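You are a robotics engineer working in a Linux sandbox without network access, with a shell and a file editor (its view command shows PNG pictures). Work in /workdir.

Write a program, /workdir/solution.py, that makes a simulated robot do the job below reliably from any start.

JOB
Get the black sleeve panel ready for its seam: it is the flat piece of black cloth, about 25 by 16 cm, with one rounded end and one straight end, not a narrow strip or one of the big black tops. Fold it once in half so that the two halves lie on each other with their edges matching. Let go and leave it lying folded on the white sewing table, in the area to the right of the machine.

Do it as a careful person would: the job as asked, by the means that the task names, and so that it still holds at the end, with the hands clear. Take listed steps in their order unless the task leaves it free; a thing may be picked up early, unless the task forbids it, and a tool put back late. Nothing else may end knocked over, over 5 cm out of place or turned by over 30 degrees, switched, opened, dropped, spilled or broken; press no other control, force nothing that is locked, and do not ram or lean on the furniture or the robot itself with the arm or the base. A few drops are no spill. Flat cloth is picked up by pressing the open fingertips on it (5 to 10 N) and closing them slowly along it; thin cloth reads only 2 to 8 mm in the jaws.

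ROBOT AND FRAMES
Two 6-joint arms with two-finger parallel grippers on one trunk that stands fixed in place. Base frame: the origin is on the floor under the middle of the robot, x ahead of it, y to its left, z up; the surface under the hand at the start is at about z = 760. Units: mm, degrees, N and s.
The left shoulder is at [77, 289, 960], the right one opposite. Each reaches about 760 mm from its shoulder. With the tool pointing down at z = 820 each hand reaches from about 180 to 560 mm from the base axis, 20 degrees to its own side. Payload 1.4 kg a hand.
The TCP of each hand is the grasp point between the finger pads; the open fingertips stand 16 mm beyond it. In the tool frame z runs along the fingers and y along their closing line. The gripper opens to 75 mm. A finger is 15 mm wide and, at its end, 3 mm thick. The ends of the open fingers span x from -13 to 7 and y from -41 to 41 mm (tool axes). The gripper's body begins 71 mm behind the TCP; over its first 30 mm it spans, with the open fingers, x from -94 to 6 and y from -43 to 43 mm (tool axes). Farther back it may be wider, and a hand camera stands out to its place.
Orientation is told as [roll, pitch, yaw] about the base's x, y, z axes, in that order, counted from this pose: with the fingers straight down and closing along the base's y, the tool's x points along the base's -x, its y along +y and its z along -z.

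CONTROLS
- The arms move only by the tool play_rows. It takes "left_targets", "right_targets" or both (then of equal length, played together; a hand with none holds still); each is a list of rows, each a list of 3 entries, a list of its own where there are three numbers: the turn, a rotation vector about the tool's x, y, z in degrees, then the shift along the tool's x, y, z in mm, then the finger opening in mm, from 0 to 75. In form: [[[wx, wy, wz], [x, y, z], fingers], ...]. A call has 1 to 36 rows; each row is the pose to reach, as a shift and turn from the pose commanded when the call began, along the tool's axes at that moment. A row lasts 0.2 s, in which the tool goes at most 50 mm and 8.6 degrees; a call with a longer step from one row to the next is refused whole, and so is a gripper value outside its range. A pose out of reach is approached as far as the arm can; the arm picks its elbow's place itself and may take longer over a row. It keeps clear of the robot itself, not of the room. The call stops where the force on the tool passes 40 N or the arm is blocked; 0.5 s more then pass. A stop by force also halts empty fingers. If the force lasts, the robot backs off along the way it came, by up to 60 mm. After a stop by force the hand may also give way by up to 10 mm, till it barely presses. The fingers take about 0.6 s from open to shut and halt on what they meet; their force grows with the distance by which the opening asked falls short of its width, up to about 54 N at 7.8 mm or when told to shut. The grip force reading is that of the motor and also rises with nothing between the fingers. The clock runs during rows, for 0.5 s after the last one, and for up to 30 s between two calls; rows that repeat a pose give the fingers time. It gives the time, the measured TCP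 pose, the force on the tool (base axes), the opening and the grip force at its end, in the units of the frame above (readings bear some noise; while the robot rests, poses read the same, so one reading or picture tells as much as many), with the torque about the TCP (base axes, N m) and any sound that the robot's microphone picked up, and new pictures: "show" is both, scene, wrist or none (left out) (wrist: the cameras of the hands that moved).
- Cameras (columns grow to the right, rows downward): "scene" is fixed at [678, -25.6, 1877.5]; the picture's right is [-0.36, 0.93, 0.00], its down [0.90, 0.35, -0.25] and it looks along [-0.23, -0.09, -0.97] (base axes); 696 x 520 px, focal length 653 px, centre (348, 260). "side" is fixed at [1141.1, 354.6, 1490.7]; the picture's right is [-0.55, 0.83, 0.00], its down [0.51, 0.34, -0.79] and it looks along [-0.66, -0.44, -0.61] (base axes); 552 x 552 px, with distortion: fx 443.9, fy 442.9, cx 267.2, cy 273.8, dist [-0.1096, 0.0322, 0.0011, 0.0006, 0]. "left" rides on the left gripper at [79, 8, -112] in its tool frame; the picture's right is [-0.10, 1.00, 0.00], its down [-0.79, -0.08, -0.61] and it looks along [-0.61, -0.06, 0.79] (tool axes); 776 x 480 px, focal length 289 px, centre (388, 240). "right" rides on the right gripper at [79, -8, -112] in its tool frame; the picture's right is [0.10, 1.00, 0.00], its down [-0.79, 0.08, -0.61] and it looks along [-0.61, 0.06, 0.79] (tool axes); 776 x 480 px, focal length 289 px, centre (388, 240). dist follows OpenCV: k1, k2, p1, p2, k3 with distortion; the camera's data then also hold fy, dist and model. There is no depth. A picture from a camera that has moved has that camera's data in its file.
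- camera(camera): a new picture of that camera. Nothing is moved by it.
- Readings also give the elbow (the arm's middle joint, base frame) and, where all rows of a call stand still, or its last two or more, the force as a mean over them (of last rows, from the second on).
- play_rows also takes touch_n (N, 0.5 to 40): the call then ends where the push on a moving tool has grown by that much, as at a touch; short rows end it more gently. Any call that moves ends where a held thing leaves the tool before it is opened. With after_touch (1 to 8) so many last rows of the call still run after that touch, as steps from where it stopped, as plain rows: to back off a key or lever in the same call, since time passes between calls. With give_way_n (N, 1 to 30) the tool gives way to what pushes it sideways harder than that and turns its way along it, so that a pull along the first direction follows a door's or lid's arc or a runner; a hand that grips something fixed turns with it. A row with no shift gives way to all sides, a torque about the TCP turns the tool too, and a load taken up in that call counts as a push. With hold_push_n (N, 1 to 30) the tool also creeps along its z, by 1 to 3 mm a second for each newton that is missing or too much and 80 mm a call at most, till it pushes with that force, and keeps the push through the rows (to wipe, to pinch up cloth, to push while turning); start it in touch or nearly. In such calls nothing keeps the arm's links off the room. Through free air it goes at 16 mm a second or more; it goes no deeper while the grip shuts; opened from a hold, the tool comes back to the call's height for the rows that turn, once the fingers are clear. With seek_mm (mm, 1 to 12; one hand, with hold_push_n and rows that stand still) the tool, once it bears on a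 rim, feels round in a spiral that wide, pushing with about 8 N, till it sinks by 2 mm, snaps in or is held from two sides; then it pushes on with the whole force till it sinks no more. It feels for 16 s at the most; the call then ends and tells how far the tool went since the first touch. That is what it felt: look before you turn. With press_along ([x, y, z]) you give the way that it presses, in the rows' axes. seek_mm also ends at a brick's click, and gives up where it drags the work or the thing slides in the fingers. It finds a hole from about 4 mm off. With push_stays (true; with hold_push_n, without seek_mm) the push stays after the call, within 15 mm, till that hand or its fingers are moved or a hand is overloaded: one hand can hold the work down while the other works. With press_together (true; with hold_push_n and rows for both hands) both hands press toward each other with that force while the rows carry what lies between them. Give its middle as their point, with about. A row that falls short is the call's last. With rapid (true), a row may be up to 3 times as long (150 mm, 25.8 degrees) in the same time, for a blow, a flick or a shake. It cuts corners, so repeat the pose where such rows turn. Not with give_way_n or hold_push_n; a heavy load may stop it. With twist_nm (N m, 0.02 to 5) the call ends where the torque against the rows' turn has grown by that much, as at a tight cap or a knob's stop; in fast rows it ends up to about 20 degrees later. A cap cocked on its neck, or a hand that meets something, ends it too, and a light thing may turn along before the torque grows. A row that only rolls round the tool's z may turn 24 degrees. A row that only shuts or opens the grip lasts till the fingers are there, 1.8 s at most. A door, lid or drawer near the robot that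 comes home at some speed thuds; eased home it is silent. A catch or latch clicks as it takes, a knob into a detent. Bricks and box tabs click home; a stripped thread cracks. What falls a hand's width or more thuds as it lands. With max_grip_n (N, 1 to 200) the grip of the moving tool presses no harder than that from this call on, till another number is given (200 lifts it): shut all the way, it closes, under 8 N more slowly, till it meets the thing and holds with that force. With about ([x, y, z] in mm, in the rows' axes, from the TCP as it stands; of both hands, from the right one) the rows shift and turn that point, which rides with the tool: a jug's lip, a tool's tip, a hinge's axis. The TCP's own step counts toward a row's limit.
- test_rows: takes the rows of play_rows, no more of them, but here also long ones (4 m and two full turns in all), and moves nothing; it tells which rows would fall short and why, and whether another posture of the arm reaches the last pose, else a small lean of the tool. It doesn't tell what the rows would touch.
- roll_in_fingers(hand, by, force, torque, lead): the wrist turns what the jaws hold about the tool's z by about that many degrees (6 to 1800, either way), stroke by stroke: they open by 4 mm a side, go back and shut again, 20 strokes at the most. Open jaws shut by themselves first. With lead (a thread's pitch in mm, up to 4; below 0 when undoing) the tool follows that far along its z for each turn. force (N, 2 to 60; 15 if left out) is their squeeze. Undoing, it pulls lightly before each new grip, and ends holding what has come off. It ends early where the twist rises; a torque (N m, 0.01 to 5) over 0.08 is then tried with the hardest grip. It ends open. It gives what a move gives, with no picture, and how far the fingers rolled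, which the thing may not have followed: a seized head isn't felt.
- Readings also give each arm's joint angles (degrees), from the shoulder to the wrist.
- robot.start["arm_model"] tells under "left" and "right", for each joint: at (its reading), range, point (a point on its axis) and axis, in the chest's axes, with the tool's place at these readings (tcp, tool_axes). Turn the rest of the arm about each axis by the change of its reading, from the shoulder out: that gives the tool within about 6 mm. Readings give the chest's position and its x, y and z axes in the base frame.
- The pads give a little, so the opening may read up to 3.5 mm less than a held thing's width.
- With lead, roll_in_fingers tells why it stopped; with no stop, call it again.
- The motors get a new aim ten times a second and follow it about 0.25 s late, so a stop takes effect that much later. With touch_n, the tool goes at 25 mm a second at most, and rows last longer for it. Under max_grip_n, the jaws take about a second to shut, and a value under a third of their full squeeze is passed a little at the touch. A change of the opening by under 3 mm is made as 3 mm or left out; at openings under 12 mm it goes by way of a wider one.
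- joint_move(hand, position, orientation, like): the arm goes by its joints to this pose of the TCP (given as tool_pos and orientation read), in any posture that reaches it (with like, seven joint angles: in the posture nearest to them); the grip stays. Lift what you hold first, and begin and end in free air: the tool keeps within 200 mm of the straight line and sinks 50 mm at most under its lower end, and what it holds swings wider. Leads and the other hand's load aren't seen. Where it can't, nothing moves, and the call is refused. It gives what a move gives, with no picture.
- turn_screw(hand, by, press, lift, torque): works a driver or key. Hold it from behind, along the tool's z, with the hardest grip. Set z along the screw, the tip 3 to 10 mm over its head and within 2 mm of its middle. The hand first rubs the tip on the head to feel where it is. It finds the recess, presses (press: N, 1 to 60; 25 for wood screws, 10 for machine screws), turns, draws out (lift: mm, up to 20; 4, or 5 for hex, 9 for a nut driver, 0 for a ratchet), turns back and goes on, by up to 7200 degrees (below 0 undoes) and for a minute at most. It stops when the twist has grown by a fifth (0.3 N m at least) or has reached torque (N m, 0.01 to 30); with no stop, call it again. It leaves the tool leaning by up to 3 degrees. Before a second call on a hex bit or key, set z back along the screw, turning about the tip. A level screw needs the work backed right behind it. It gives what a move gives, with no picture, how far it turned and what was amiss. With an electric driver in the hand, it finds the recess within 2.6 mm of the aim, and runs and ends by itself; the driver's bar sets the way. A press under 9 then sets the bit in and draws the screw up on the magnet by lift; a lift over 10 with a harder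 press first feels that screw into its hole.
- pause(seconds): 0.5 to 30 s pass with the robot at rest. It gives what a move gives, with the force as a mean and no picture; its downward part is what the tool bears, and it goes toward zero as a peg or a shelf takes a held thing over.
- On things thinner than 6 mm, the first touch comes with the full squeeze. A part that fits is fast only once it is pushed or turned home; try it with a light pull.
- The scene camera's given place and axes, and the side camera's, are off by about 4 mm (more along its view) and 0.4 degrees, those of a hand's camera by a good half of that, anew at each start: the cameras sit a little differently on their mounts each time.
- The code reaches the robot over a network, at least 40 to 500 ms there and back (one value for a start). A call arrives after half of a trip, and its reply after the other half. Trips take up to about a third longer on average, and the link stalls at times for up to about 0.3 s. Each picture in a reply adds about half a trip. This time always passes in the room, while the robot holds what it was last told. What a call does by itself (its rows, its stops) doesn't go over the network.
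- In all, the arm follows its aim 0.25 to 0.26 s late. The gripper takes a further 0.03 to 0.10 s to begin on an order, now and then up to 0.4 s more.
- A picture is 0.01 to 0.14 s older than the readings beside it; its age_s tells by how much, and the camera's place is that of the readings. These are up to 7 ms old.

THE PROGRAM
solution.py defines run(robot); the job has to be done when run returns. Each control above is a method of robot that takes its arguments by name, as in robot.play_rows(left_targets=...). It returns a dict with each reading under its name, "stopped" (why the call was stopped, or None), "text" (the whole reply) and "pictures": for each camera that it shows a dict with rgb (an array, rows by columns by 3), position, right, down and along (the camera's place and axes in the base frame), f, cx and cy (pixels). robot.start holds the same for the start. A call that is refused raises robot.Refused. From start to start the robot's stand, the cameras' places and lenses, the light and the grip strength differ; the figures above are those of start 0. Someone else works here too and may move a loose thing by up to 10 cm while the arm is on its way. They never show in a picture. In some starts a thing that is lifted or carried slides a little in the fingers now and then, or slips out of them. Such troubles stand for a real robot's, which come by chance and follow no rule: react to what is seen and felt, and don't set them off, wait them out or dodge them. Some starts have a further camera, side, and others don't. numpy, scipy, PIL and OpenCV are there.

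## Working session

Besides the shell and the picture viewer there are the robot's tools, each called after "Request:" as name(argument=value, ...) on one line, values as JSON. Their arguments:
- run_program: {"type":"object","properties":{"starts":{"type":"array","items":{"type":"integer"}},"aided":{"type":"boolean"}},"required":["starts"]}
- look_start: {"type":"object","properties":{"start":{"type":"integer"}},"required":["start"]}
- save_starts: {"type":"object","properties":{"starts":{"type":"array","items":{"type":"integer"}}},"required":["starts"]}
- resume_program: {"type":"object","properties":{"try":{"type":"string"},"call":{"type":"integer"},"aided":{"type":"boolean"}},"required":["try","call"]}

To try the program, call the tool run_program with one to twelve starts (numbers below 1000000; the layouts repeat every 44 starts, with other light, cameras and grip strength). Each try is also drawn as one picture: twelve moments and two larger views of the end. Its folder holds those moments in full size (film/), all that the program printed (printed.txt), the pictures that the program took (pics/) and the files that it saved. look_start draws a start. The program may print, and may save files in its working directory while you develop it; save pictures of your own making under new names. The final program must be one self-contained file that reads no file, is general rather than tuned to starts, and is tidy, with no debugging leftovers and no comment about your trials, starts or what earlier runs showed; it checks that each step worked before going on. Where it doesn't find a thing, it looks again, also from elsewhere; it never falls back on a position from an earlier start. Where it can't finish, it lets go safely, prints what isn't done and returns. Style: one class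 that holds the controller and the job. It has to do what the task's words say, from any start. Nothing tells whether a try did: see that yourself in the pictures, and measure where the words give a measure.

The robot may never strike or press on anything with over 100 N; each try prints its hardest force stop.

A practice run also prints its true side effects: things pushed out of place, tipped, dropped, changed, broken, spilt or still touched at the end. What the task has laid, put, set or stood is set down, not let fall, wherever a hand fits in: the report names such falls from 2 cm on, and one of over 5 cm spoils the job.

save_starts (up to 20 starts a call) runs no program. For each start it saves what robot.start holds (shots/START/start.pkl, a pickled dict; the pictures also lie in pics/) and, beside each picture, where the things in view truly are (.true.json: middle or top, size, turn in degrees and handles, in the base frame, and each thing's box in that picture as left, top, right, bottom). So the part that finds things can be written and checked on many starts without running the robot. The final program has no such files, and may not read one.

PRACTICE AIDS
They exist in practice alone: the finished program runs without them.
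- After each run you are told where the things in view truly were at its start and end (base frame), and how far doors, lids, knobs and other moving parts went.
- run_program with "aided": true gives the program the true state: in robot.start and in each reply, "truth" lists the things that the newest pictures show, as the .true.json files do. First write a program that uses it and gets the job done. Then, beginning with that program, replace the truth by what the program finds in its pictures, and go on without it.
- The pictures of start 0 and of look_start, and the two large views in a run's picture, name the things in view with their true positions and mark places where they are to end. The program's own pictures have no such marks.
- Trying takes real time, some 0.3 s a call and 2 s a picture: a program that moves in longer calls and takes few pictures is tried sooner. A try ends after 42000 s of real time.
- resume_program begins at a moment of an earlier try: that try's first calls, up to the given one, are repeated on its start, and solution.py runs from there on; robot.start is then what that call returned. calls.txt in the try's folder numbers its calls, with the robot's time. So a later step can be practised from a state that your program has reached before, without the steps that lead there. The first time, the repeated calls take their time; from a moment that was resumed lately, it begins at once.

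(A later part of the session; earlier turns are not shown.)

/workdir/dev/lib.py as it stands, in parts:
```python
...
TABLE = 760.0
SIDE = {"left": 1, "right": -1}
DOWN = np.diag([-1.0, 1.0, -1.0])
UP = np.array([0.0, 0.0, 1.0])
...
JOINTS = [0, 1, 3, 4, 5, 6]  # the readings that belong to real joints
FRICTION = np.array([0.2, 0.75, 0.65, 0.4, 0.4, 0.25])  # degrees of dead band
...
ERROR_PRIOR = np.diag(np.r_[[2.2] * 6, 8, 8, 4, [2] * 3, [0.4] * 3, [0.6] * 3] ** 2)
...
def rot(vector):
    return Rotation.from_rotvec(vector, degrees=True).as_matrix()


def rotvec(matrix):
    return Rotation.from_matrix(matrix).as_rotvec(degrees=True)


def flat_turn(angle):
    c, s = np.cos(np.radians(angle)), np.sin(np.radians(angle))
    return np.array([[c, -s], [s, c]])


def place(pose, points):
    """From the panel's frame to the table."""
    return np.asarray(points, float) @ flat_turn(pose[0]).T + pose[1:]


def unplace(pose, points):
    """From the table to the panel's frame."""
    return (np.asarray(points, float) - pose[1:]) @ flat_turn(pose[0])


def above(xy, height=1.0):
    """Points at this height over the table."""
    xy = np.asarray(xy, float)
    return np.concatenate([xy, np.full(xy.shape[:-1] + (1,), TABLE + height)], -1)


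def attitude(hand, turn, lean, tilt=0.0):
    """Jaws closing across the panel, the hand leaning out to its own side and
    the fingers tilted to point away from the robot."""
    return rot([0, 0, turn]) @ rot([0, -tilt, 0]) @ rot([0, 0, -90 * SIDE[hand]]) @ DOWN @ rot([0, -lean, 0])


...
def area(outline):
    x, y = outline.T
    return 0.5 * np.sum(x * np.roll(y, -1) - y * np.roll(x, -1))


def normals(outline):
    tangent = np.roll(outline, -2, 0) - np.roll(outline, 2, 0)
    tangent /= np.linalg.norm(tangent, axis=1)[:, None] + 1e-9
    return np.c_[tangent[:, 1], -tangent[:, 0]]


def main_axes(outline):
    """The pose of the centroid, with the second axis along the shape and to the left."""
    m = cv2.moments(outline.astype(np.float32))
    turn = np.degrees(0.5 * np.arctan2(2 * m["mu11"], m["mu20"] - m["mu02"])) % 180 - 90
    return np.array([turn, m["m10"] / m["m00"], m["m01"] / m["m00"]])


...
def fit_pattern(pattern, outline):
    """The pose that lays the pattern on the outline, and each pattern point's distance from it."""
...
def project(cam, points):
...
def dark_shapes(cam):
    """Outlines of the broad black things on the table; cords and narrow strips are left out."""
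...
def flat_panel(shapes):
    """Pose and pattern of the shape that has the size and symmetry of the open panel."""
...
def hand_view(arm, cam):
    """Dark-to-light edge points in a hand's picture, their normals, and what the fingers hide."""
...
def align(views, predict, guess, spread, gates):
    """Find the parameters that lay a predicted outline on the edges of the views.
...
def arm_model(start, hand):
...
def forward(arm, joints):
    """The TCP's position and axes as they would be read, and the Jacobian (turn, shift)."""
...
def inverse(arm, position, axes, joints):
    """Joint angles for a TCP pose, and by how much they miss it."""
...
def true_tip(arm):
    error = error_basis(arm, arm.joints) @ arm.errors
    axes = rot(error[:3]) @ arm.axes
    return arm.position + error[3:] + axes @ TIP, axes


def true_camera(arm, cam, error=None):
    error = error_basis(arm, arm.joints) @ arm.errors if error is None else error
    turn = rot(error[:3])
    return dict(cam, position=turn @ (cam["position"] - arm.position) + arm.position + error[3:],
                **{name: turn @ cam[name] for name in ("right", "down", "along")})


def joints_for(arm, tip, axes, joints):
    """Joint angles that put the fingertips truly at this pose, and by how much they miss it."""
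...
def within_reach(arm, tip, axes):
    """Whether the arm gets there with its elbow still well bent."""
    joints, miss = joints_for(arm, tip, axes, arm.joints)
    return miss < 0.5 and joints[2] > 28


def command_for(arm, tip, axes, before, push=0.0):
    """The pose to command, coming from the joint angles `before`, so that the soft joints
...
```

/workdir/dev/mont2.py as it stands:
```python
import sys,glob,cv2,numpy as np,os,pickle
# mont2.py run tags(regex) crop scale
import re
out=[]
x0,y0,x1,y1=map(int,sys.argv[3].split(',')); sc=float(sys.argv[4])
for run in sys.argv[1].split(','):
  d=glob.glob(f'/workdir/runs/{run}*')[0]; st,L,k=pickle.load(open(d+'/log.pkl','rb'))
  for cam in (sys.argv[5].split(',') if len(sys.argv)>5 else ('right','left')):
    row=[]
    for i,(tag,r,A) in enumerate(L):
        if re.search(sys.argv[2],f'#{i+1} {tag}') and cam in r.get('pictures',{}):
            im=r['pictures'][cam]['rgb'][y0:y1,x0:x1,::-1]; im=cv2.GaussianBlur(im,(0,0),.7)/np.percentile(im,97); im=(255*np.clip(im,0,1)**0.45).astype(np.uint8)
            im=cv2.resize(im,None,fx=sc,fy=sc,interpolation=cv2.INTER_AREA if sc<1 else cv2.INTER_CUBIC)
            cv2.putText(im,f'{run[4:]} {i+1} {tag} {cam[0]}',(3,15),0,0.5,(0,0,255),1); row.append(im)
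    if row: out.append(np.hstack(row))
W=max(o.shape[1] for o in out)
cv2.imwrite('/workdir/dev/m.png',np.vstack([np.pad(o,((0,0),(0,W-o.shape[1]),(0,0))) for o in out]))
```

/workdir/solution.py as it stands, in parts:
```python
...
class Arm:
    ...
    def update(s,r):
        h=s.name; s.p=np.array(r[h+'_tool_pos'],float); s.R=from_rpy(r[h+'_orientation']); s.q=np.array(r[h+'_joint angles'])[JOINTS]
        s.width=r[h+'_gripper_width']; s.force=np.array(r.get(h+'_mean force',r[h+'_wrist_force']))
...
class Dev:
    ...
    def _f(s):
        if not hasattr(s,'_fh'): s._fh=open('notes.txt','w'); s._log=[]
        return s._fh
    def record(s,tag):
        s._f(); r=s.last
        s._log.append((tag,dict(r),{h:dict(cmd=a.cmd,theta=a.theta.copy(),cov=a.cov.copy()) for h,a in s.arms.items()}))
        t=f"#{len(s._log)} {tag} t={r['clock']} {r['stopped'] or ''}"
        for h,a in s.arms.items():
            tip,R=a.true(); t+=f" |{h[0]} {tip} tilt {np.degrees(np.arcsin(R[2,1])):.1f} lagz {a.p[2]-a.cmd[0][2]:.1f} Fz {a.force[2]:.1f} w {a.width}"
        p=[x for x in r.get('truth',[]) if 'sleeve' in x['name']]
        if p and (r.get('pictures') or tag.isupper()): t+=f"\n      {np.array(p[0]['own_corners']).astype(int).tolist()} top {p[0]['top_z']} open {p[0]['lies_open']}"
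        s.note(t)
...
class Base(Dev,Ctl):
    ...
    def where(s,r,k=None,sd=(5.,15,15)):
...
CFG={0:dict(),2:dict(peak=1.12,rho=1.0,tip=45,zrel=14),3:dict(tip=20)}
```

```bash
cd /workdir/dev && cat > job.py <<'E'

class Setback(Exception):
    """A step did not work; the job goes on from a new look at the table."""


class SleeveFolder:
    """The controller of both arms, and the job."""

    LEAN = 25.0
    LEANS = (25.0, 30.0, 35.0)
    DEPTH, GAP = 14.0, 8.0  # one finger this far on the cloth, the other this far off it
    INSET = {"left": 14.0, "right": 18.0}
    ROLL = 3.0
    PUSH = 7.0
    HEM = 18.0
    TILT = 45.0
    RELEASE = 14.0
    TOP = 88.0
    SLACK = 1.0
    SLIDE_PUSH = 4.0

    def __init__(self, robot):
        self.robot = robot
        self.arms = {hand: arm_model(robot.start, hand) for hand in SIDE}
        self.read(robot.start)
        for arm in self.arms.values():
            arm.command, arm.opening = (arm.position, arm.axes), 75.0
        self.home, self.pattern = flat_panel(dark_shapes(robot.start["pictures"]["scene"])) or (None, None)
        self.pose = self.outline = None

    # ---------------------------------------------------------- controller

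    def read(self, reply):
        self.reply = reply
        for hand, arm in self.arms.items():
            arm.position = np.array(reply[hand + "_tool_pos"], float)
            arm.axes = Rotation.from_euler("xyz", reply[hand + "_orientation"], degrees=True).as_matrix() @ DOWN
            arm.joints = np.array(reply[hand + "_joint angles"], float)[JOINTS]
            arm.width = reply[hand + "_gripper_width"]

    def play(self, paths, **options):
        """Play rows of (position, axes, opening) for each hand; False if the call was stopped."""
        for hand, path in paths.items():
            position, axes = self.arms[hand].command
            options[hand + "_targets"] = [
                [rotvec(axes.T @ a).tolist(), (axes.T @ (p - position)).tolist(), float(opening)]
                for p, a, opening in path]
        self.read(self.robot.play_rows(**options))
        for hand, path in paths.items():
            arm = self.arms[hand]
            arm.command = (arm.position, arm.axes) if self.reply["stopped"] else path[-1][:2]
            arm.opening = path[-1][2]
        return not self.reply["stopped"]

    def stream(self, commands, step=30.0, turn=7.0, hold=1, opening=None, **options):
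        """Take the hands together through their lists of commanded poses."""
        paths = {hand: [] for hand in commands}
        ends = {hand: [self.arms[hand].command] + poses for hand, poses in commands.items()}
        for legs in zip(*(zip(poses, poses[1:]) for poses in ends.values())):
            moves = [(p, a, q - p, rotvec(a.T @ b)) for (p, a), (q, b) in legs]
            rows = 1 + int(max(max(np.linalg.norm(d) / step, np.linalg.norm(w) / turn) for _, _, d, w in moves))
            for hand, (p, a, d, w) in zip(commands, moves):
                width = self.arms[hand].opening if opening is None else opening
                paths[hand] += [(p + d * k, a @ rot(w * k), width) for k in np.arange(1, rows + 1) / rows]
        for path in paths.values():
            path += path[-1:] * hold
        for first in range(0, len(path), 36):
            last = first + 36 >= len(path)
            if not self.play({hand: rows[first:first + 36] for hand, rows in paths.items()},
                             **(options if last else {})):
                return False
        return True

    def follow(self, *stations, **options):
        """Move the fingertips through true poses; a station is {hand: (tip, axes[, push])}."""
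        commands = {hand: [] for hand in stations[0]}
        for hand in commands:
            joints = self.arms[hand].joints
            for station in stations:
                tip, axes, *push = station[hand]
                command, joints = command_for(self.arms[hand], tip, axes, joints, *push)
                commands[hand].append(command)
        return self.stream(commands, **options)

    def settle(self, station, rounds=2):
        """Take out what the joints' friction has left of the way to a station."""
        for _ in range(rounds):
            commands = {}
            for hand, (tip, axes) in station.items():
                arm = self.arms[hand]
                if np.linalg.norm((true_tip(arm)[0] - tip) * [1, 1, 0.4]) > 1.5:
                    goal, _ = joints_for(arm, tip, axes, arm.joints)
                    left = goal - arm.joints
                    lag = inverse(arm, *arm.command, arm.joints)[0] - arm.joints
                    way = np.sign(left)
                    lead = np.where(np.abs(left) > 0.08, way * np.maximum(way * lag, 0.8 * FRICTION), lag - left)
                    commands[hand] = [forward(arm, goal + lead)[:2]]
            if not commands or not self.stream(commands, hold=0):
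                return

    def fingers(self, openings, hands=SIDE, **options):
        """Take the jaws through these openings while the arms stand still."""
        return self.play({hand: [(*self.arms[hand].command, w) for w in openings] for hand in hands}, **options)

    def shifted(self, offset, hands=SIDE):
        """The station that lies this far from where the fingertips are."""
        tips = {hand: true_tip(self.arms[hand]) for hand in hands}
        return {hand: (tip + offset, axes) for hand, (tip, axes) in tips.items()}

    def station(self, spots, height, tilt=0.0, leans=None, pose=None):
        """Each hand over its spot of the panel's frame."""
        pose = self.pose if pose is None else pose
        return {hand: (above(place(pose, spot), height),
                       attitude(hand, pose[0], leans[hand] if leans else self.LEAN, tilt))
                for hand, spot in spots.items()}

    def pressing(self, station, push):
        return {hand: (tip, axes, push) for hand, (tip, axes) in station.items()}

    # ------------------------------------------------------------- looking

    def park(self, x=200.0, y=430.0, **options):
        low = [hand for hand, arm in self.arms.items() if true_tip(arm)[0][2] < TABLE + 70]
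        if low:
            self.follow(self.shifted(75 * UP, low), step=20, hold=0)
        self.follow({hand: (np.array([x, side * y, TABLE + 170]), DOWN) for hand, side in SIDE.items()},
                    step=40, **options)

    def survey(self):
        """With the hands out of the way, find the panel's outline."""
        self.park(show="scene")
        shapes = dark_shapes(self.reply["pictures"]["scene"])
        if self.pattern is None:
            self.home, self.pattern = flat_panel(shapes)
        shapes = [shape for shape in shapes if 10000 < area(shape) < 42000]
        self.outline = min(shapes, key=lambda shape: np.linalg.norm(main_axes(shape)[1:] - self.home[1:]))
        self.pose, self.distances = fit_pattern(self.pattern, self.outline)
        for arm in self.arms.values():
            arm.spread = ERROR_PRIOR

    def sight(self, station, **options):
        """Go to a station and calibrate the hands on the panel's outline there."""
        if not self.follow(station, show="wrist", **options):
            raise Setback("a hand was stopped on its way")
        for hand in station:
            if not calibrate(self.arms[hand], self.reply["pictures"][hand], self.outline):
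                raise Setback("the panel is not where it was seen")

    def track(self, hands, reach):
        """Update the panel's pose from the part of its near half that lies on the table."""
        lying = self.pattern[:, 0] < reach
        rim, outside = self.pattern[lying], (self.pattern + normals(self.pattern))[lying]
        pictures = [(self.arms[hand], self.reply["pictures"][hand]) for hand in hands]
        cams = [true_camera(*picture) for picture in pictures]

        def predict(pose):
            return [(project(cam, above(place(pose, rim))), project(cam, above(place(pose, outside))))
                    for cam in cams]

        fit = align([hand_view(*picture) for picture in pictures], predict, self.pose,
                    np.diag([5.0, 15, 15]) ** 2, [40, 25, 15, 8, 4, 3])
        self.fit = fit
        if fit is None or fit.share < 0.6:
            return False
        self.pose = fit.x
        return True

    # ----------------------------------------------------------------- job

    def grip_spots(self):
        """Points of the far long edge: near the shoulder for the left hand, near the cuff for the right."""
        shape = unplace(self.pose, self.outline)
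        shoulder = self.pattern[np.argmax(self.pattern @ [1, 0.35]), 1]
        along = {"left": shoulder - self.INSET["left"], "right": self.pattern[:, 1].min() + self.INSET["right"]}
        edge = shape[(shape[:, 0] > 0) & (normals(shape)[:, 0] > 0.3)]
        return {hand: edge[np.argmin(np.abs(edge[:, 1] - at))] for hand, at in along.items()}

    def pinch_station(self, spots, leans, height, pose=None):
        middle = {hand: spot + [(self.GAP - self.DEPTH) / 2, 0] for hand, spot in spots.items()}
        return self.station(middle, height, -self.ROLL, leans, pose)

    def leans_for(self, spots, pose=None):
        """The least lean with which each hand reaches its spot; None if one of them does not."""
        leans = {}
        for lean in self.LEANS[::-1]:
            for hand, goal in self.pinch_station(spots, dict.fromkeys(spots, lean), 0, pose).items():
                if within_reach(self.arms[hand], *goal):
                    leans[hand] = lean
        return leans if len(leans) == len(spots) else None

    def slide(self, goal):
        """Drag the flat panel to a pose, under the open fingertips of both hands."""
        for across in (35, 0, -35)[::1 if goal[1] > self.pose[1] else -1]:
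            spots = {"left": np.array([across, 55.0]), "right": np.array([across, -80.0])}
            if all(within_reach(self.arms[hand], *there) for pose in (self.pose, goal)
                   for hand, there in self.station(spots, 0, pose=pose).items()):
                break
        else:
            raise Setback("the panel is out of reach")
        self.sight(self.station({hand: spot + [0, 50 * SIDE[hand]] for hand, spot in spots.items()}, 110),
                   opening=25)
        self.sight(self.station(spots, 45))
        self.follow(self.station(spots, 8), step=12, hold=0)
        self.follow(self.station(spots, 0), self.pressing(self.station(spots, 0), self.SLIDE_PUSH), step=6)
        way = [self.station(spots, 0, pose=pose) for pose in np.linspace(self.pose, goal, 4)[1:]]
        self.follow(*(self.pressing(station, self.SLIDE_PUSH) for station in way), step=6)
        self.follow(self.shifted(20 * UP), step=10, hold=0)

    def holding(self):
        return [hand for hand, arm in self.arms.items() if arm.opening == 0 and arm.width > 0.5]

    def pinch(self, spots, leans):
        self.follow(self.pinch_station(spots, leans, 8), step=12, hold=0)
        self.settle(self.pinch_station(spots, leans, 8))
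        touch = self.pinch_station(spots, leans, 0)
        self.follow(touch, self.pressing(touch, self.PUSH), step=6)
        self.fingers([18.5, 15, 11.5, 8, 4.5, 0, 0], spots)

    def carry(self, *stations, **options):
        done = self.follow(*stations, **options)
        if len(self.holding()) < 2 or not done:
            raise Setback("the cloth left the fingers")

    def fold(self, spots, leans):
        near = self.pattern[:, 0].min()
        self.sight(self.station({hand: [0, spot[1] + 45 * SIDE[hand]] for hand, spot in spots.items()}, 110),
                   opening=self.DEPTH + self.GAP)
        self.sight(self.station({hand: [20, spot[1]] for hand, spot in spots.items()}, 45, self.TILT, leans))
        self.sight(self.station({hand: spot - [10, 0] for hand, spot in spots.items()}, 45, 0, leans))
        self.pinch(spots, leans)
        half = np.mean([spot[0] for spot in spots.values()])

        def over(x, z, slope, tilt):
            """The grips x beyond the near edge and z high, the cloth rising to them at this slope."""
            station = {}
            for hand, (across, along) in spots.items():
                dx, dz = (across - half) * flat_turn(slope)[:, 0]
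                spot = [x - half + dx, along - SIDE[hand] * self.SLACK]
                station.update(self.station({hand: spot}, z + dz, tilt, leans))
            return station

        span = 2 * half - self.DEPTH
        self.carry(over(span, 10, 10, 0), over(span, 25, 30, 0), step=6)
        start, self.pose = self.pose, np.r_[self.pose[0], self.home[1] - 5 - near, self.pose[2]]
        pulled = unplace(self.pose, place(start, [span - half, 0]))[0] + half
        self.carry(over(pulled, 55, 60, 0), over(66, self.TOP, 85, 10), over(50, self.TOP, 95, self.TILT),
                   step=6, turn=4, show="wrist")
        self.track(SIDE, -25)
        self.carry(over(40, 62, 120, self.TILT), over(30, 40, 145, self.TILT), step=6, show="wrist")
        self.track(SIDE, -20)
        last = over(self.HEM, self.RELEASE, 180, self.TILT)
        self.carry(last, step=5)
        self.settle(last)
        self.fingers([12, 12])
        back = np.r_[-flat_turn(self.pose[0])[:, 0], 0]
        self.follow(self.shifted(12 * back + 6 * UP), self.shifted(30 * back + 25 * UP), step=6, hold=0)
E
cat > dev.py <<'E'

import pickle,os,sys,json,traceback
np.set_printoptions(precision=1,suppress=True,linewidth=220)
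START=int(os.path.basename(os.getcwd()).split('start')[-1].split('_')[0]) if 'start' in os.getcwd() else 0
_cal=calibrate
def calibrate(arm,cam,outline):
    ok=_cal(arm,cam,outline); f=arm.fit
    J.note('  cal',ok,f and f"n {f.count} share {f.share:.2f} rms {f.rms:.2f} sur {getattr(f,'surprise',-1):.0f}")
    return ok
class Dev(SleeveFolder):
    def __init__(s,robot):
        s._fh=open('notes.txt','w'); s._log=[]; super().__init__(robot)
    def note(s,*a): print(*a,file=s._fh,flush=True)
    def play(s,paths,**kw):
        f=sys._getframe(1); names=[]
        while f and f.f_code.co_name!='run':
            if f.f_code.co_name not in ('stream','follow'): names.append(f.f_code.co_name)
            f=f.f_back
        ok=super().play(paths,**kw); s.record('.'.join(names[::-1][-2:])); return ok
    def record(s,tag):
        r=s.reply
        s._log.append((tag,dict(r),{h:dict(vars(a)) for h,a in s.arms.items()},dict(pose=s.pose,pattern=s.pattern,outline=s.outline,home=s.home)))
        t=f"#{len(s._log)} {tag} t={r['clock']} {(r['stopped'] or '')[:70]}"
        for h,a in s.arms.items():
            tip,R=true_tip(a); t+=f" |{h[0]} {tip} Fz {r[h+'_wrist_force'][2]:.0f} w {a.width} g {r[h+'_gripper_force']:.0f}"
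        p=[x for x in r.get('truth',[]) if 'sleeve' in x['name']]
        if p and 'own_corners' in p[0]:
            c=np.array(p[0]['own_corners']).astype(int); c[:,2]-=760; u=f"{c.tolist()} top {p[0]['top_z']-760:.0f} open {p[0]['lies_open']}".replace(', ',',')
            if u!=getattr(s,'_u',''): t+='\n      '+u
            s._u=u
        s.note(t)
    def track(s,*a):
        ok=super().track(*a); f=s.fit; s.note('  track',ok,f and f"{f.x} n {f.count} share {f.share:.2f} rms {f.rms:.2f}"); return ok
    def survey(s):
        r=super().survey(); s.note('  survey',s.pose,'area',round(area(s.outline)/area(s.pattern),3),'fit',np.percentile(s.distances,[50,80,95,100])); return r
    def dump(s): pickle.dump((s.robot.start,s._log),open('log.pkl','wb'))
def run(robot):
    global J
    J=Dev(robot); cfg=dict(CFG.get(START,CFG.get('*',{})))
    for k in list(cfg):
        if k.isupper(): setattr(J,k,cfg.pop(k))
    try: experiment(J,**cfg)
    except Exception: J.note(traceback.format_exc()); print(traceback.format_exc().splitlines()[-1])
    J.dump()
E
cat > x1.py <<'E'
def experiment(J,slide=None):
    J.survey()
    if slide is not None:
        J.slide(J.pose+slide); J.survey()
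    for i in range(2):
        try:
            spots=J.grip_spots(); leans=J.leans_for(spots); J.note('spots',spots,leans)
            if leans is None:
                J.slide(np.r_[0,440,J.home[2]]); J.survey(); spots=J.grip_spots(); leans=J.leans_for(spots)
            J.fold(spots,leans); break
        except Setback as e:
            J.note('SETBACK',e); J.fingers([22,22]); J.survey()
            if 'fingers' in str(e): return
    J.survey()
E
cat > mk.sh <<'E'
#!/bin/bash
cd /workdir/dev; (cat lib.py job.py dev.py $1; echo "CFG=$2") > ../solution.py; python3 -m py_compile ../solution.py; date
E
cat > rep.sh <<'E'
#!/bin/bash
# rep.sh run pattern
for d in /workdir/runs/$1*; do echo "== $(basename $d)"; awk -v p="$2" '/^      \[/{if(k)print;next} {k=($0~p); if(k)print}' $d/notes.txt | sed -E "s/ t=[0-9.]* / /; s/ +/ /g; s/\[ /[/g; s/ \]/]/g" | cut -c1-170; done
E
sed -i 's/st,L,k=pickle.load/st,L=pickle.load/; s/for i,(tag,r,A) in/for i,(tag,r,A,K) in/' mont2.py
./mk.sh x1.py "{4:{},5:{},6:dict(slide=np.array([10,-40,-30]))}"
```

```text
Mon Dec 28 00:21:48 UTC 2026
```

Request:
run_program(starts=[4,5,6], aided=true)

```text
start 4: the program ran to its end; ended at 29 s after 11 calls; force stops 0; side effects: none; picture: runs/008_start4/film.png
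truly, at the start (base frame, mm): cut sleeve panel middle [480.0, -20.0, 761.0], its own corners [[414.0, -132.0, 761.0], [545.0, -131.0, 761.0], [559.0, 43.0, 761.0], [406.0, 51.0, 761.0]], 100% lying open; sewing table wing top [620.0, -20.0, 760.0], turned -90.0 degrees; feather trim middle [488.0, 280.0, 761.0], its own corners [[470.0, 409.0, 761.0], [470.0, 151.0, 761.0], [500.0, 149.0, 761.0], [500.0, 411.0, 761.0]], 100% lying open; feather trim middle [558.0, 275.0, 761.0], its own corners [[545.0, 401.0, 761.0], [550.0, 148.0, 761.0], [580.0, 152.0, 761.0], [575.0, 399.0, 761.0]], 100% lying open; handwheel middle [565.0, 458.0, 910.0], turned to 0.0 degrees (shut 0.0, open 360.0); iron cord middle [671.0, -326.0, 769.0]; lint brush middle [680.0, 207.0, 765.0], turned -82.0 degrees; iron heat dial middle [625.0, -420.0, 848.0], turned to 0.0 degrees (shut 0.0, open 270.0)
truly, at the end (base frame, mm): cut sleeve panel middle [483.0, -13.0, 761.0], its own corners [[417.0, -123.0, 761.0], [540.0, -117.0, 760.0], [557.0, 46.0, 771.0], [412.0, 58.0, 761.0]], 100% lying open; sewing table wing top [620.0, -20.0, 760.0], turned -90.0 degrees; power switch middle [501.0, 542.0, 936.0], turned to 14.0 degrees (shut -14.0, open 14.0); reverse lever middle [481.0, 550.0, 816.0], turned to -0.0 degrees (shut 0.0, open 24.0); needle lamp button middle [502.0, 576.0, 936.0], slid to -0.0 (shut 0.0, open 3.0); stitch length dial middle [503.0, 570.0, 858.0], turned to 0.0 degrees (shut -90.0, open 90.0); sew button middle [501.0, 605.0, 936.0], slid to -0.0 (shut 0.0, open 3.0); feather trim middle [488.0, 280.0, 761.0], its own corners [[470.0, 409.0, 761.0], [470.0, 151.0, 761.0], [500.0, 149.0, 761.0], [500.0, 411.0, 761.0]], 100% lying open; handwheel middle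 [565.0, 458.0, 910.0], turned to 0.0 degrees (shut 0.0, open 360.0); bobbin winder latch middle [569.0, 570.0, 993.0], turned to 0.0 degrees (shut 0.0, open 26.0); winder spindle middle [565.0, 600.0, 985.0], turned to 0.0 degrees (shut 0.0, open 360.0); feather trim middle [558.0, 275.0, 761.0], its own corners [[545.0, 401.0, 761.0], [550.0, 148.0, 761.0], [580.0, 152.0, 761.0], [575.0, 399.0, 761.0]], 100% lying open; iron heat dial middle [625.0, -420.0, 848.0], turned to 0.0 degrees (shut 0.0, open 270.0)
truly, parts that move: handwheel turns from 0 (shut) to 360 (open) degrees: 0 at the start, 0 to 0 on the way, 0 at the end; iron heat dial turns from 0 (shut) to 270 (open) degrees: 0 at the start, 0 to 0 on the way, 0 at the end; power switch turns from -14 (shut) to 14 (open) degrees: 14 at the start, 14 to 14 on the way, 14 at the end; reverse lever turns from 0 (shut) to 24 (open) degrees: -0 at the start, -0 to -0 on the way, -0 at the end; needle lamp button slides from 0 (shut) to 3 (open) mm: -0 at the start, -0 to -0 on the way, -0 at the end; stitch length dial turns from -90 (shut) to 90 (open) degrees: 0 at the start, 0 to 0 on the way, 0 at the end; sew button slides from 0 (shut) to 3 (open) mm: -0 at the start, -0 to -0 on the way, -0 at the end; bobbin winder latch turns from 0 (shut) to 26 (open) degrees: 0 at the start, 0 to 0 on the way, 0 at the end

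start 5: the program ran to its end; ended at 28 s after 11 calls; force stops 0; side effects: none; picture: runs/008_start5/film.png
truly, at the start (base frame, mm): cut sleeve panel middle [430.0, -20.0, 761.0], its own corners [[364.0, -132.0, 761.0], [495.0, -131.0, 761.0], [509.0, 43.0, 761.0], [356.0, 50.0, 761.0]], 100% lying open; sewing table wing top [570.0, -20.0, 760.0], turned -90.0 degrees; feather trim middle [438.0, 280.0, 761.0], its own corners [[420.0, 409.0, 761.0], [420.0, 151.0, 761.0], [450.0, 149.0, 761.0], [450.0, 411.0, 761.0]], 100% lying open; feather trim middle [508.0, 275.0, 761.0], its own corners [[495.0, 401.0, 761.0], [500.0, 148.0, 761.0], [530.0, 152.0, 761.0], [525.0, 399.0, 761.0]], 100% lying open; handwheel middle [515.0, 458.0, 910.0], turned to 0.0 degrees (shut 0.0, open 360.0); lint brush middle [630.0, 207.0, 765.0], turned -82.0 degrees; empty bobbin middle [594.0, 380.0, 768.0], turned -90.0 degrees; bobbin middle [624.0, 346.0, 768.0], turned -90.0 degrees; iron cord middle [621.0, -326.0, 769.0]; iron heat dial middle [575.0, -420.0, 848.0], turned to 0.0 degrees (shut 0.0, open 270.0); bobbin tray middle [610.0, 380.0, 767.0], turned -90.0 degrees; power switch middle [451.0, 542.0, 936.0], turned to 14.0 degrees (shut -14.0, open 14.0); empty bobbin middle [594.0, 414.0, 768.0], turned -90.0 degrees; iron middle [560.0, -420.0, 845.0], turned 0.0 degrees; reverse lever middle [431.0, 550.0, 816.0], turned to -0.0 degrees (shut 0.0, open 24.0); silicone iron rest middle [560.0, -420.0, 764.0], turned -90.0 degrees
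truly, at the end (base frame, mm): cut sleeve panel middle [439.0, -119.0, 761.0], its own corners [[352.0, -208.0, 761.0], [472.0, -240.0, 763.0], [530.0, -80.0, 761.0], [386.0, -32.0, 761.0]], 100% lying open; sewing table wing top [570.0, -20.0, 760.0], turned -90.0 degrees; power switch middle [451.0, 542.0, 936.0], turned to 14.0 degrees (shut -14.0, open 14.0); needle lamp button middle [452.0, 576.0, 936.0], slid to -0.0 (shut 0.0, open 3.0); reverse lever middle [431.0, 550.0, 816.0], turned to -0.0 degrees (shut 0.0, open 24.0); stitch length dial middle [453.0, 570.0, 858.0], turned to 0.0 degrees (shut -90.0, open 90.0); sew button middle [452.0, 605.0, 936.0], slid to -0.0 (shut 0.0, open 3.0); handwheel middle [515.0, 458.0, 910.0], turned to 0.0 degrees (shut 0.0, open 360.0); feather trim middle [438.0, 280.0, 761.0], its own corners [[420.0, 409.0, 761.0], [420.0, 151.0, 761.0], [450.0, 149.0, 761.0], [450.0, 411.0, 761.0]], 100% lying open; iron heat dial middle [575.0, -420.0, 848.0], turned to 0.0 degrees (shut 0.0, open 270.0); feather trim middle [508.0, 275.0, 761.0], its own corners [[495.0, 401.0, 761.0], [500.0, 148.0, 761.0], [530.0, 152.0, 761.0], [525.0, 399.0, 761.0]], 100% lying open; iron middle [560.0, -420.0, 845.0], turned 0.0 degrees; silicone iron rest middle [560.0, -420.0, 764.0], turned -90.0 degrees; empty bobbin middle [594.0, 414.0, 768.0], turned -90.0 degrees; empty bobbin middle [594.0, 380.0, 768.0], turned -90.0 degrees
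truly, parts that move: handwheel turns from 0 (shut) to 360 (open) degrees: 0 at the start, 0 to 0 on the way, 0 at the end; iron heat dial turns from 0 (shut) to 270 (open) degrees: 0 at the start, 0 to 0 on the way, 0 at the end; power switch turns from -14 (shut) to 14 (open) degrees: 14 at the start, 14 to 14 on the way, 14 at the end; reverse lever turns from 0 (shut) to 24 (open) degrees: -0 at the start, -0 to -0 on the way, -0 at the end; needle lamp button slides from 0 (shut) to 3 (open) mm: -0 at the start, -0 to -0 on the way, -0 at the end; stitch length dial turns from -90 (shut) to 90 (open) degrees: 0 at the start, 0 to 0 on the way, 0 at the end; sew button slides from 0 (shut) to 3 (open) mm: -0 at the start, -0 to -0 on the way, -0 at the end; side table isolator turns from 0 (shut) to 90 (open) degrees: 90 at the start, 90 to 90 on the way, 90 at the end

start 6: the program ran to its end; ended at 71 s after 27 calls; force stops 0; side effects: none; picture: runs/008_start6/film.png
truly, at the start (base frame, mm): cut sleeve panel middle [430.0, -70.0, 761.0], its own corners [[364.0, -182.0, 761.0], [495.0, -181.0, 761.0], [509.0, -7.0, 761.0], [356.0, 0.0, 761.0]], 100% lying open; sewing table wing top [570.0, -70.0, 760.0], turned -90.0 degrees; feather trim middle [438.0, 230.0, 761.0], its own corners [[420.0, 359.0, 761.0], [420.0, 101.0, 761.0], [450.0, 99.0, 761.0], [450.0, 361.0, 761.0]], 100% lying open; feather trim middle [508.0, 225.0, 761.0], its own corners [[495.0, 351.0, 761.0], [500.0, 98.0, 761.0], [530.0, 102.0, 761.0], [525.0, 349.0, 761.0]], 100% lying open; iron cord middle [621.0, -376.0, 769.0]; iron heat dial middle [575.0, -470.0, 848.0], turned to 0.0 degrees (shut 0.0, open 270.0); iron middle [560.0, -470.0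, 845.0], turned 0.0 degrees; handwheel middle [515.0, 408.0, 910.0], turned to 0.0 degrees (shut 0.0, open 360.0); silicone iron rest middle [560.0, -470.0, 764.0], turned -90.0 degrees; lint brush middle [630.0, 157.0, 765.0], turned -82.0 degrees; power switch middle [451.0, 492.0, 936.0], turned to 14.0 degrees (shut -14.0, open 14.0); empty bobbin middle [594.0, 330.0, 768.0], turned -90.0 degrees; bobbin middle [624.0, 296.0, 768.0], turned -90.0 degrees; bobbin tray middle [610.0, 330.0, 767.0], turned -90.0 degrees; needle lamp button middle [452.0, 526.0, 936.0], slid to -0.0 (shut 0.0, open 3.0); thread cone middle [790.0, -125.0, 817.0], turned -90.0 degrees
truly, at the end (base frame, mm): cut sleeve panel middle [472.0, -109.0, 763.0], its own corners [[446.0, -219.0, 761.0], [446.0, -208.0, 770.0], [435.0, -51.0, 772.0], [439.0, -38.0, 761.0]], 52% lying open; sewing table wing top [570.0, -70.0, 760.0], turned -90.0 degrees; power switch middle [451.0, 492.0, 936.0], turned to 14.0 degrees (shut -14.0, open 14.0); needle lamp button middle [452.0, 526.0, 936.0], slid to -0.0 (shut 0.0, open 3.0); reverse lever middle [431.0, 500.0, 816.0], turned to -0.0 degrees (shut 0.0, open 24.0); stitch length dial middle [453.0, 520.0, 858.0], turned to 0.0 degrees (shut -90.0, open 90.0); handwheel middle [515.0, 408.0, 910.0], turned to 0.0 degrees (shut 0.0, open 360.0); bobbin winder latch middle [520.0, 520.0, 993.0], turned to 0.0 degrees (shut 0.0, open 26.0); winder spindle middle [515.0, 550.0, 985.0], turned to 0.0 degrees (shut 0.0, open 360.0); feather trim middle [438.0, 230.0, 761.0], its own corners [[420.0, 359.0, 761.0], [420.0, 101.0, 761.0], [450.0, 99.0, 761.0], [450.0, 361.0, 761.0]], 100% lying open; iron heat dial middle [575.0, -470.0, 848.0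], turned to 0.0 degrees (shut 0.0, open 270.0); iron middle [560.0, -470.0, 845.0], turned 0.0 degrees; silicone iron rest middle [560.0, -470.0, 764.0], turned -90.0 degrees; feather trim middle [451.0, 682.0, 762.0], its own corners [[415.0, 722.0, 763.0], [408.0, 585.0, 761.0], [546.0, 695.0, 763.0], [538.0, 704.0, 763.0]], 100% lying open; feather trim middle [508.0, 225.0, 761.0], its own corners [[495.0, 351.0, 761.0], [500.0, 98.0, 761.0], [530.0, 102.0, 761.0], [525.0, 349.0, 761.0]], 100% lying open; empty bobbin middle [594.0, 364.0, 768.0], turned -90.0 degrees
truly, parts that move: iron heat dial turns from 0 (shut) to 270 (open) degrees: 0 at the start, 0 to 0 on the way, 0 at the end; handwheel turns from 0 (shut) to 360 (open) degrees: 0 at the start, 0 to 0 on the way, 0 at the end; power switch turns from -14 (shut) to 14 (open) degrees: 14 at the start, 14 to 14 on the way, 14 at the end; needle lamp button slides from 0 (shut) to 3 (open) mm: -0 at the start, -0 to -0 on the way, -0 at the end; reverse lever turns from 0 (shut) to 24 (open) degrees: -0 at the start, -0 to -0 on the way, -0 at the end; stitch length dial turns from -90 (shut) to 90 (open) degrees: 0 at the start, 0 to 0 on the way, 0 at the end; bobbin winder latch turns from 0 (shut) to 26 (open) degrees: 0 at the start, 0 to 0 on the way, 0 at the end; winder spindle turns from 0 (shut) to 360 (open) degrees: 0 at the start, 0 to 0 on the way, 0 at the end
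```

```bash
cd /workdir/dev; ./rep.sh 008 '.'
```

```text
== 008_start4
#1 survey.park |l [199. 431.8 932.2] Fz 1 w 75.0 g 0 |r [194.6 -430.7 928.4] Fz -3 w 75.0 g 0
 [[414,-132,1],[545,-131,1],[559,43,1],[406,51,1]] top 1 open 1.0
 survey [0.3 483.5 -10.1] area 1.0 fit [0.1 0.2 0.2 0.3]
spots {'left': array([78.1, 51.2]), 'right': array([66. , -100.1])} {'left': 35.0, 'right': 25.0}
#2 fold.sight |l [485.4 82.6 870.] Fz -0 w 21.8 g 0 |r [487.2 -153.4 871.8] Fz -2 w 22.0 g 0
 cal True n 260 share 1.00 rms 0.15 sur 3
 cal True n 249 share 1.00 rms 0.25 sur 9
#3 fold.sight |l [504.4 40.2 815.5] Fz 2 w 21.8 g 0 |r [506.7 -109.7 814.1] Fz 3 w 22.0 g 0
 cal True n 249 share 1.00 rms 0.30 sur 7
 cal True n 229 share 1.00 rms 0.29 sur 4
#4 fold.sight |l [552.1 42. 805.4] Fz 0 w 21.8 g 0 |r [539.4 -108.8 805.3] Fz -0 w 22.0 g 0
 cal True n 286 share 1.00 rms 0.21 sur 8
 cal True n 219 share 1.00 rms 0.28 sur 9
#5 fold.pinch |l [558.2 41.8 768.7] Fz 0 w 21.8 g 0 |r [546.9 -110.2 769.4] Fz -0 w 22.0 g 0
#6 fold.pinch |l [557.8 41.7 759.4] Fz 7 w 21.5 g 0 |r [546. -110.2 760.8] Fz 7 w 22.0 g 0
#7 pinch.fingers |l [557.8 39.9 759.1] Fz 7 w 1.8 g 57 |r [545.9 -110. 761.3] Fz 7 w 0.0 g 43
 [[425,-127,1],[538,-123,0],[551,37,11],[426,55,1]] top 11 open 0.96
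#8 fold.carry |l [544.9 41.3 785.8] Fz -3 w 1.5 g 57 |r [537.4 -109.5 782.2] Fz -2 w 0.0 g 44
 [[417,-123,1],[540,-117,0],[539,39,35],[415,59,1]] top 35 open 0.95
SETBACK the cloth left the fingers
#9 experiment.fingers |l [545.3 41.4 786.] Fz -3 w 21.5 g 0 |r [538.8 -109.4 784.3] Fz -0 w 22.0 g 0
 [[417,-123,1],[540,-117,0],[557,46,11],[412,58,1]] top 11 open 1.0
#10 survey.park |l [550.7 40.1 879.] Fz -1 w 21.5 g 0 |r [537. -109.9 856.3] Fz -3 w 22.0 g 0
#11 survey.park |l [198.6 428.3 928.4] Fz -1 w 21.5 g 0 |r [199.2 -429.6 931.6] Fz 1 w 22.0 g 0
 survey [-1.7 485.8 -3.7] area 0.955 fit [1.7 3. 5.2 6.8]
== 008_start5
#1 survey.park |l [197.2 429.6 931.2] Fz 1 w 75.1 g 0 |r [201.1 -431.3 927.6] Fz -0 w 75.1 g 0
 [[364,-132,1],[495,-131,1],[509,43,1],[356,50,1]] top 1 open 1.0
 survey [0.2 425.8 -33.7] area 1.0 fit [0.1 0.2 0.2 0.3]
spots {'left': array([77.6, 51.9]), 'right': array([65.4, -97.8])} {'left': 25.0, 'right': 25.0}
#2 fold.sight |l [428.2 62.3 871.2] Fz -1 w 22.4 g 0 |r [430.9 -174.9 871.] Fz -1 w 22.4 g 0
 cal True n 249 share 1.00 rms 0.15 sur 10
 cal True n 257 share 1.00 rms 0.10 sur 2
#3 fold.sight |l [446.6 17.4 813.] Fz 2 w 22.4 g 0 |r [446.7 -130.6 813.4] Fz 2 w 22.4 g 0
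 cal True n 250 share 1.00 rms 0.28 sur 5
 cal True n 234 share 1.00 rms 0.19 sur 4
#4 fold.sight |l [493.1 18.7 805.7] Fz 0 w 22.4 g 0 |r [482.1 -131.8 806.7] Fz 0 w 22.4 g 0
 cal True n 269 share 0.99 rms 0.24 sur 8
 cal True n 216 share 1.00 rms 0.18 sur 4
#5 fold.pinch |l [499.8 18.9 769.2] Fz 1 w 22.4 g 0 |r [488.8 -130.6 768.1] Fz 1 w 22.4 g 0
#6 fold.pinch |l [500.1 19.6 759.2] Fz 6 w 22.1 g 0 |r [487.6 -131.7 761.1] Fz 7 w 22.1 g 0
#7 pinch.fingers |l [499.9 19.2 759.7] Fz 7 w 0.0 g 39 |r [488.1 -129.9 761.5] Fz 6 w 0.0 g 44
 [[373,-138,1],[487,-127,3],[508,41,0],[358,44,1]] top 18 open 1.0
#8 fold.carry |l [487.3 18.3 787.5] Fz -2 w 0.0 g 39 |r [478.7 -130.9 781.5] Fz -2 w 0.0 g 45
 [[357,-135,1],[478,-130,21],[503,36,1],[351,47,1]] top 25 open 1.0
SETBACK the cloth left the fingers
#9 experiment.fingers |l [488.6 17.8 790.3] Fz -1 w 22.1 g 0 |r [478.8 -130.9 783.] Fz -2 w 22.1 g 0
 [[390,-159,1],[492,-130,23],[508,26,1],[356,17,1]] top 29 open 1.0
#10 survey.park |l [487.7 18.8 863.6] Fz -3 w 22.1 g 0 |r [477.3 -131.6 856.9] Fz -3 w 22.1 g 0
 [[414,-187,20],[490,-130,97],[523,2,1],[372,-18,1]] top 102 open 0.82
#11 survey.park |l [195.3 425.3 931.] Fz -1 w 22.1 g 0 |r [197.8 -425.8 931.9] Fz 1 w 22.1 g 0
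 [[352,-208,1],[472,-240,3],[530,-80,1],[386,-32,1]] top 6 open 1.0
 survey [-13.9 434.2 -131.6] area 0.977 fit [0.8 1.8 3.3 4.7]
== 008_start6
#1 survey.park |l [199.4 430.1 931.9] Fz 1 w 74.9 g 0 |r [197.9 -431. 930.3] Fz 0 w 74.9 g 0
 [[364,-182,1],[495,-181,1],[509,-7,1],[356,0,1]] top 1 open 1.0
 survey [0. 431.4 -68.4] area 1.0 fit [0.1 0.2 0.2 0.3]
#2 slide.sight |l [399.2 34.8 871.4] Fz -1 w 25.1 g 0 |r [398.1 -198. 870.] Fz -1 w 25.4 g 0
 cal True n 253 share 1.00 rms 0.16 sur 4
 cal True n 256 share 1.00 rms 0.15 sur 3
#3 slide.sight |l [393.5 -11.4 802.4] Fz 2 w 25.1 g 0 |r [393.9 -149.6 802.2] Fz 2 w 25.4 g 0
 cal True n 218 share 1.00 rms 0.23 sur 1
 cal True n 234 share 1.00 rms 0.20 sur 0
#4 experiment.slide |l [395.3 -11.3 766.8] Fz 2 w 25.1 g 0 |r [393.8 -150.1 766.5] Fz 2 w 25.4 g 0
#5 experiment.slide |l [398.1 -13.6 764.4] Fz 5 w 25.1 g 0 |r [395.4 -149.1 760.4] Fz 4 w 25.4 g 0
 [[365,-181,1],[495,-184,1],[512,-10,1],[360,-3,1]] top 2 open 1.0
#6 experiment.slide |l [357.1 -53.1 765.2] Fz 4 w 25.1 g 0 |r [369.8 -181.6 760.1] Fz 2 w 25.4 g 0
 [[344,-216,1],[472,-204,1],[469,-30,1],[318,-48,1]] top 15 open 1.0
#7 experiment.slide |l [358. -53.1 785.4] Fz -0 w 25.1 g 0 |r [371.3 -181.6 782.] Fz -1 w 25.4 g 0
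 [[342,-221,1],[471,-206,1],[465,-31,1],[313,-42,1]] top 2 open 1.0
#8 survey.park |l [359.4 -53.2 860.3] Fz -3 w 25.1 g 0 |r [372.5 -181. 859.7] Fz -3 w 25.4 g 0
#9 survey.park |l [194.8 427. 929.3] Fz -3 w 25.1 g 0 |r [194.6 -426.7 930.3] Fz -0 w 25.4 g 0
 survey [6.7 395.9 -101.4] area 0.995 fit [0.3 0.4 0.6 0.9]
spots {'left': array([77.9, 52.4]), 'right': array([65. , -99.3])} {'left': 25.0, 'right': 25.0}
#10 fold.sight |l [387.7 -6.8 870.4] Fz 0 w 22.1 g 0 |r [416.1 -243.9 869.7] Fz -0 w 22.4 g 0
 cal True n 274 share 1.00 rms 0.17 sur 0
 cal True n 248 share 1.00 rms 0.20 sur 0
#11 fold.sight |l [408.9 -44.8 802.7] Fz 3 w 22.1 g 0 |r [426.9 -198.2 810.2] Fz 2 w 22.4 g 0
 cal True n 204 share 1.00 rms 0.26 sur 3
 cal True n 220 share 1.00 rms 0.28 sur 1
#12 fold.sight |l [458. -41.9 805.5] Fz 0 w 22.1 g 0 |r [461.6 -194.7 805.9] Fz 1 w 22.4 g 0
 cal True n 274 share 1.00 rms 0.29 sur 9
 cal True n 212 share 1.00 rms 0.48 sur 4
#13 fold.pinch |l [465.1 -42.4 769.2] Fz 1 w 22.1 g 0 |r [471. -192.6 768.2] Fz 1 w 22.4 g 0
#14 pinch.settle |l [465.3 -42.1 768.5] Fz 1 w 22.1 g 0 |r [470.7 -192.3 768.5] Fz 1 w 22.4 g 0
#15 pinch.settle |l [465.3 -41.2 767.3] Fz -0 w 22.1 g 0 |r [465.7 -193.3 765.2] Fz -2 w 22.4 g 0
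#16 fold.pinch |l [465.1 -40.9 762.5] Fz 8 w 21.8 g 0 |r [468.6 -192.9 759.1] Fz 6 w 22.4 g 0
#17 pinch.fingers |l [465.2 -42.7 762.3] Fz 9 w 1.7 g 24 |r [468. -193.1 759.2] Fz 6 w 1.7 g 31
 [[364,-222,1],[468,-200,1],[465,-38,3],[335,-43,1]] top 13 open 0.9
#18 fold.carry |l [453.7 -44.4 788.2] Fz -2 w 1.7 g 23 |r [459.9 -191.2 782.8] Fz -2 w 1.7 g 31
 [[356,-220,1],[460,-199,24],[452,-39,28],[329,-40,1]] top 35 open 0.87
#19 fold.carry |l [475.1 -53.1 850.8] Fz -2 w 1.7 g 23 |r [491.8 -199.7 840.5] Fz -1 w 1.3 g 28
 [[454,-218,1],[490,-207,82],[472,-48,91],[439,-37,1]] top 96 open 0.41
 track True [2.2 516.6 -107.1] n 200 share 0.88 rms 0.97
#20 fold.carry |l [467.1 -57.9 801.7] Fz 2 w 1.7 g 23 |r [480.4 -204.6 792.2] Fz 3 w 1.3 g 28
 [[446,-220,1],[479,-212,35],[465,-53,43],[440,-39,1]] top 48 open 0.51
 track True [-1. 513.1 -109.4] n 136 share 0.99 rms 0.75
#21 fold.carry |l [452.5 -58.1 772.7] Fz 2 w 1.7 g 23 |r [460.2 -205.4 770.4] Fz 2 w 1.3 g 28
 [[445,-222,1],[459,-213,13],[451,-53,14],[440,-41,1]] top 18 open 0.52
#22 fold.settle |l [455.3 -57.6 774.4] Fz 1 w 1.7 g 24 |r [467.5 -206.7 775.] Fz 4 w 1.3 g 28
 [[447,-223,1],[466,-215,18],[452,-54,15],[441,-42,1]] top 22 open 0.51
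#23 fold.settle |l [455.2 -57.8 774.5] Fz 1 w 1.7 g 23 |r [461.3 -206.6 772.3] Fz -3 w 1.3 g 29
 [[446,-223,1],[460,-214,15],[452,-54,16],[441,-42,1]] top 20 open 0.51
#24 fold.fingers |l [455.4 -57.4 774.8] Fz 1 w 11.9 g 0 |r [461.3 -206.8 772.] Fz -0 w 12.2 g 0
 [[447,-221,1],[455,-208,16],[449,-57,18],[441,-40,1]] top 18 open 0.52
#25 experiment.fold |l [424.8 -54.8 797.] Fz -5 w 11.9 g 0 |r [429.5 -206.7 797.8] Fz -3 w 12.2 g 0
 [[446,-219,1],[446,-208,10],[435,-51,12],[439,-38,1]] top 15 open 0.52
#26 survey.park |l [425.9 -55.4 872.6] Fz -4 w 11.9 g 0 |r [431.4 -206.1 877.] Fz 0 w 12.2 g 0
#27 survey.park |l [194.7 424.9 927.9] Fz -2 w 11.9 g 0 |r [199.6 -429.5 935.2] Fz -1 w 12.2 g 0
 survey [-0.7 512.3 -106.8] area 0.479 fit [6.6 70.9 78. 80.]
```

```bash
cd /workdir/dev; cat > t7.py <<'E'
import pickle,cv2,numpy as np
st,L=pickle.load(open('../runs/008_start6/log.pkl','rb'))
o=[]
for i in (18,19):
    row=[]
    for c,box in (('right',(330,60,620,330)),('left',(150,60,440,330))):
        im=L[i][1]['pictures'][c]['rgb'][box[1]:box[3],box[0]:box[2]].astype(np.float32).mean(2)
        im=cv2.GaussianBlur(im,(0,0),1.2); lo=np.percentile(im,2); im=np.clip((im-lo)/22,0,1)*255
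        row.append(cv2.resize(im.astype(np.uint8),None,fx=2,fy=2,interpolation=cv2.INTER_CUBIC))
    o.append(np.hstack(row))
cv2.imwrite('m.png',np.vstack(o))
P=L[0][3]['pattern']; P=L[1][3]['pattern']
print(cv2.approxPolyDP(P.astype(np.float32),0.8,True)[:,0].round(0).tolist())
E
python3 t7.py
```

```text
[[-8.0, 130.0], [-20.0, 125.0], [-36.0, 112.0], [-63.0, 82.0], [-71.0, 74.0], [-76.0, 63.0], [-78.0, 49.0], [-65.0, -106.0], [-63.0, -110.0], [-58.0, -113.0], [-46.0, -116.0], [56.0, -116.0], [62.0, -111.0], [65.0, -106.0], [78.0, 64.0], [73.0, 72.0], [43.0, 104.0], [27.0, 120.0], [18.0, 127.0], [10.0, 130.0], [-2.0, 131.0]]
```

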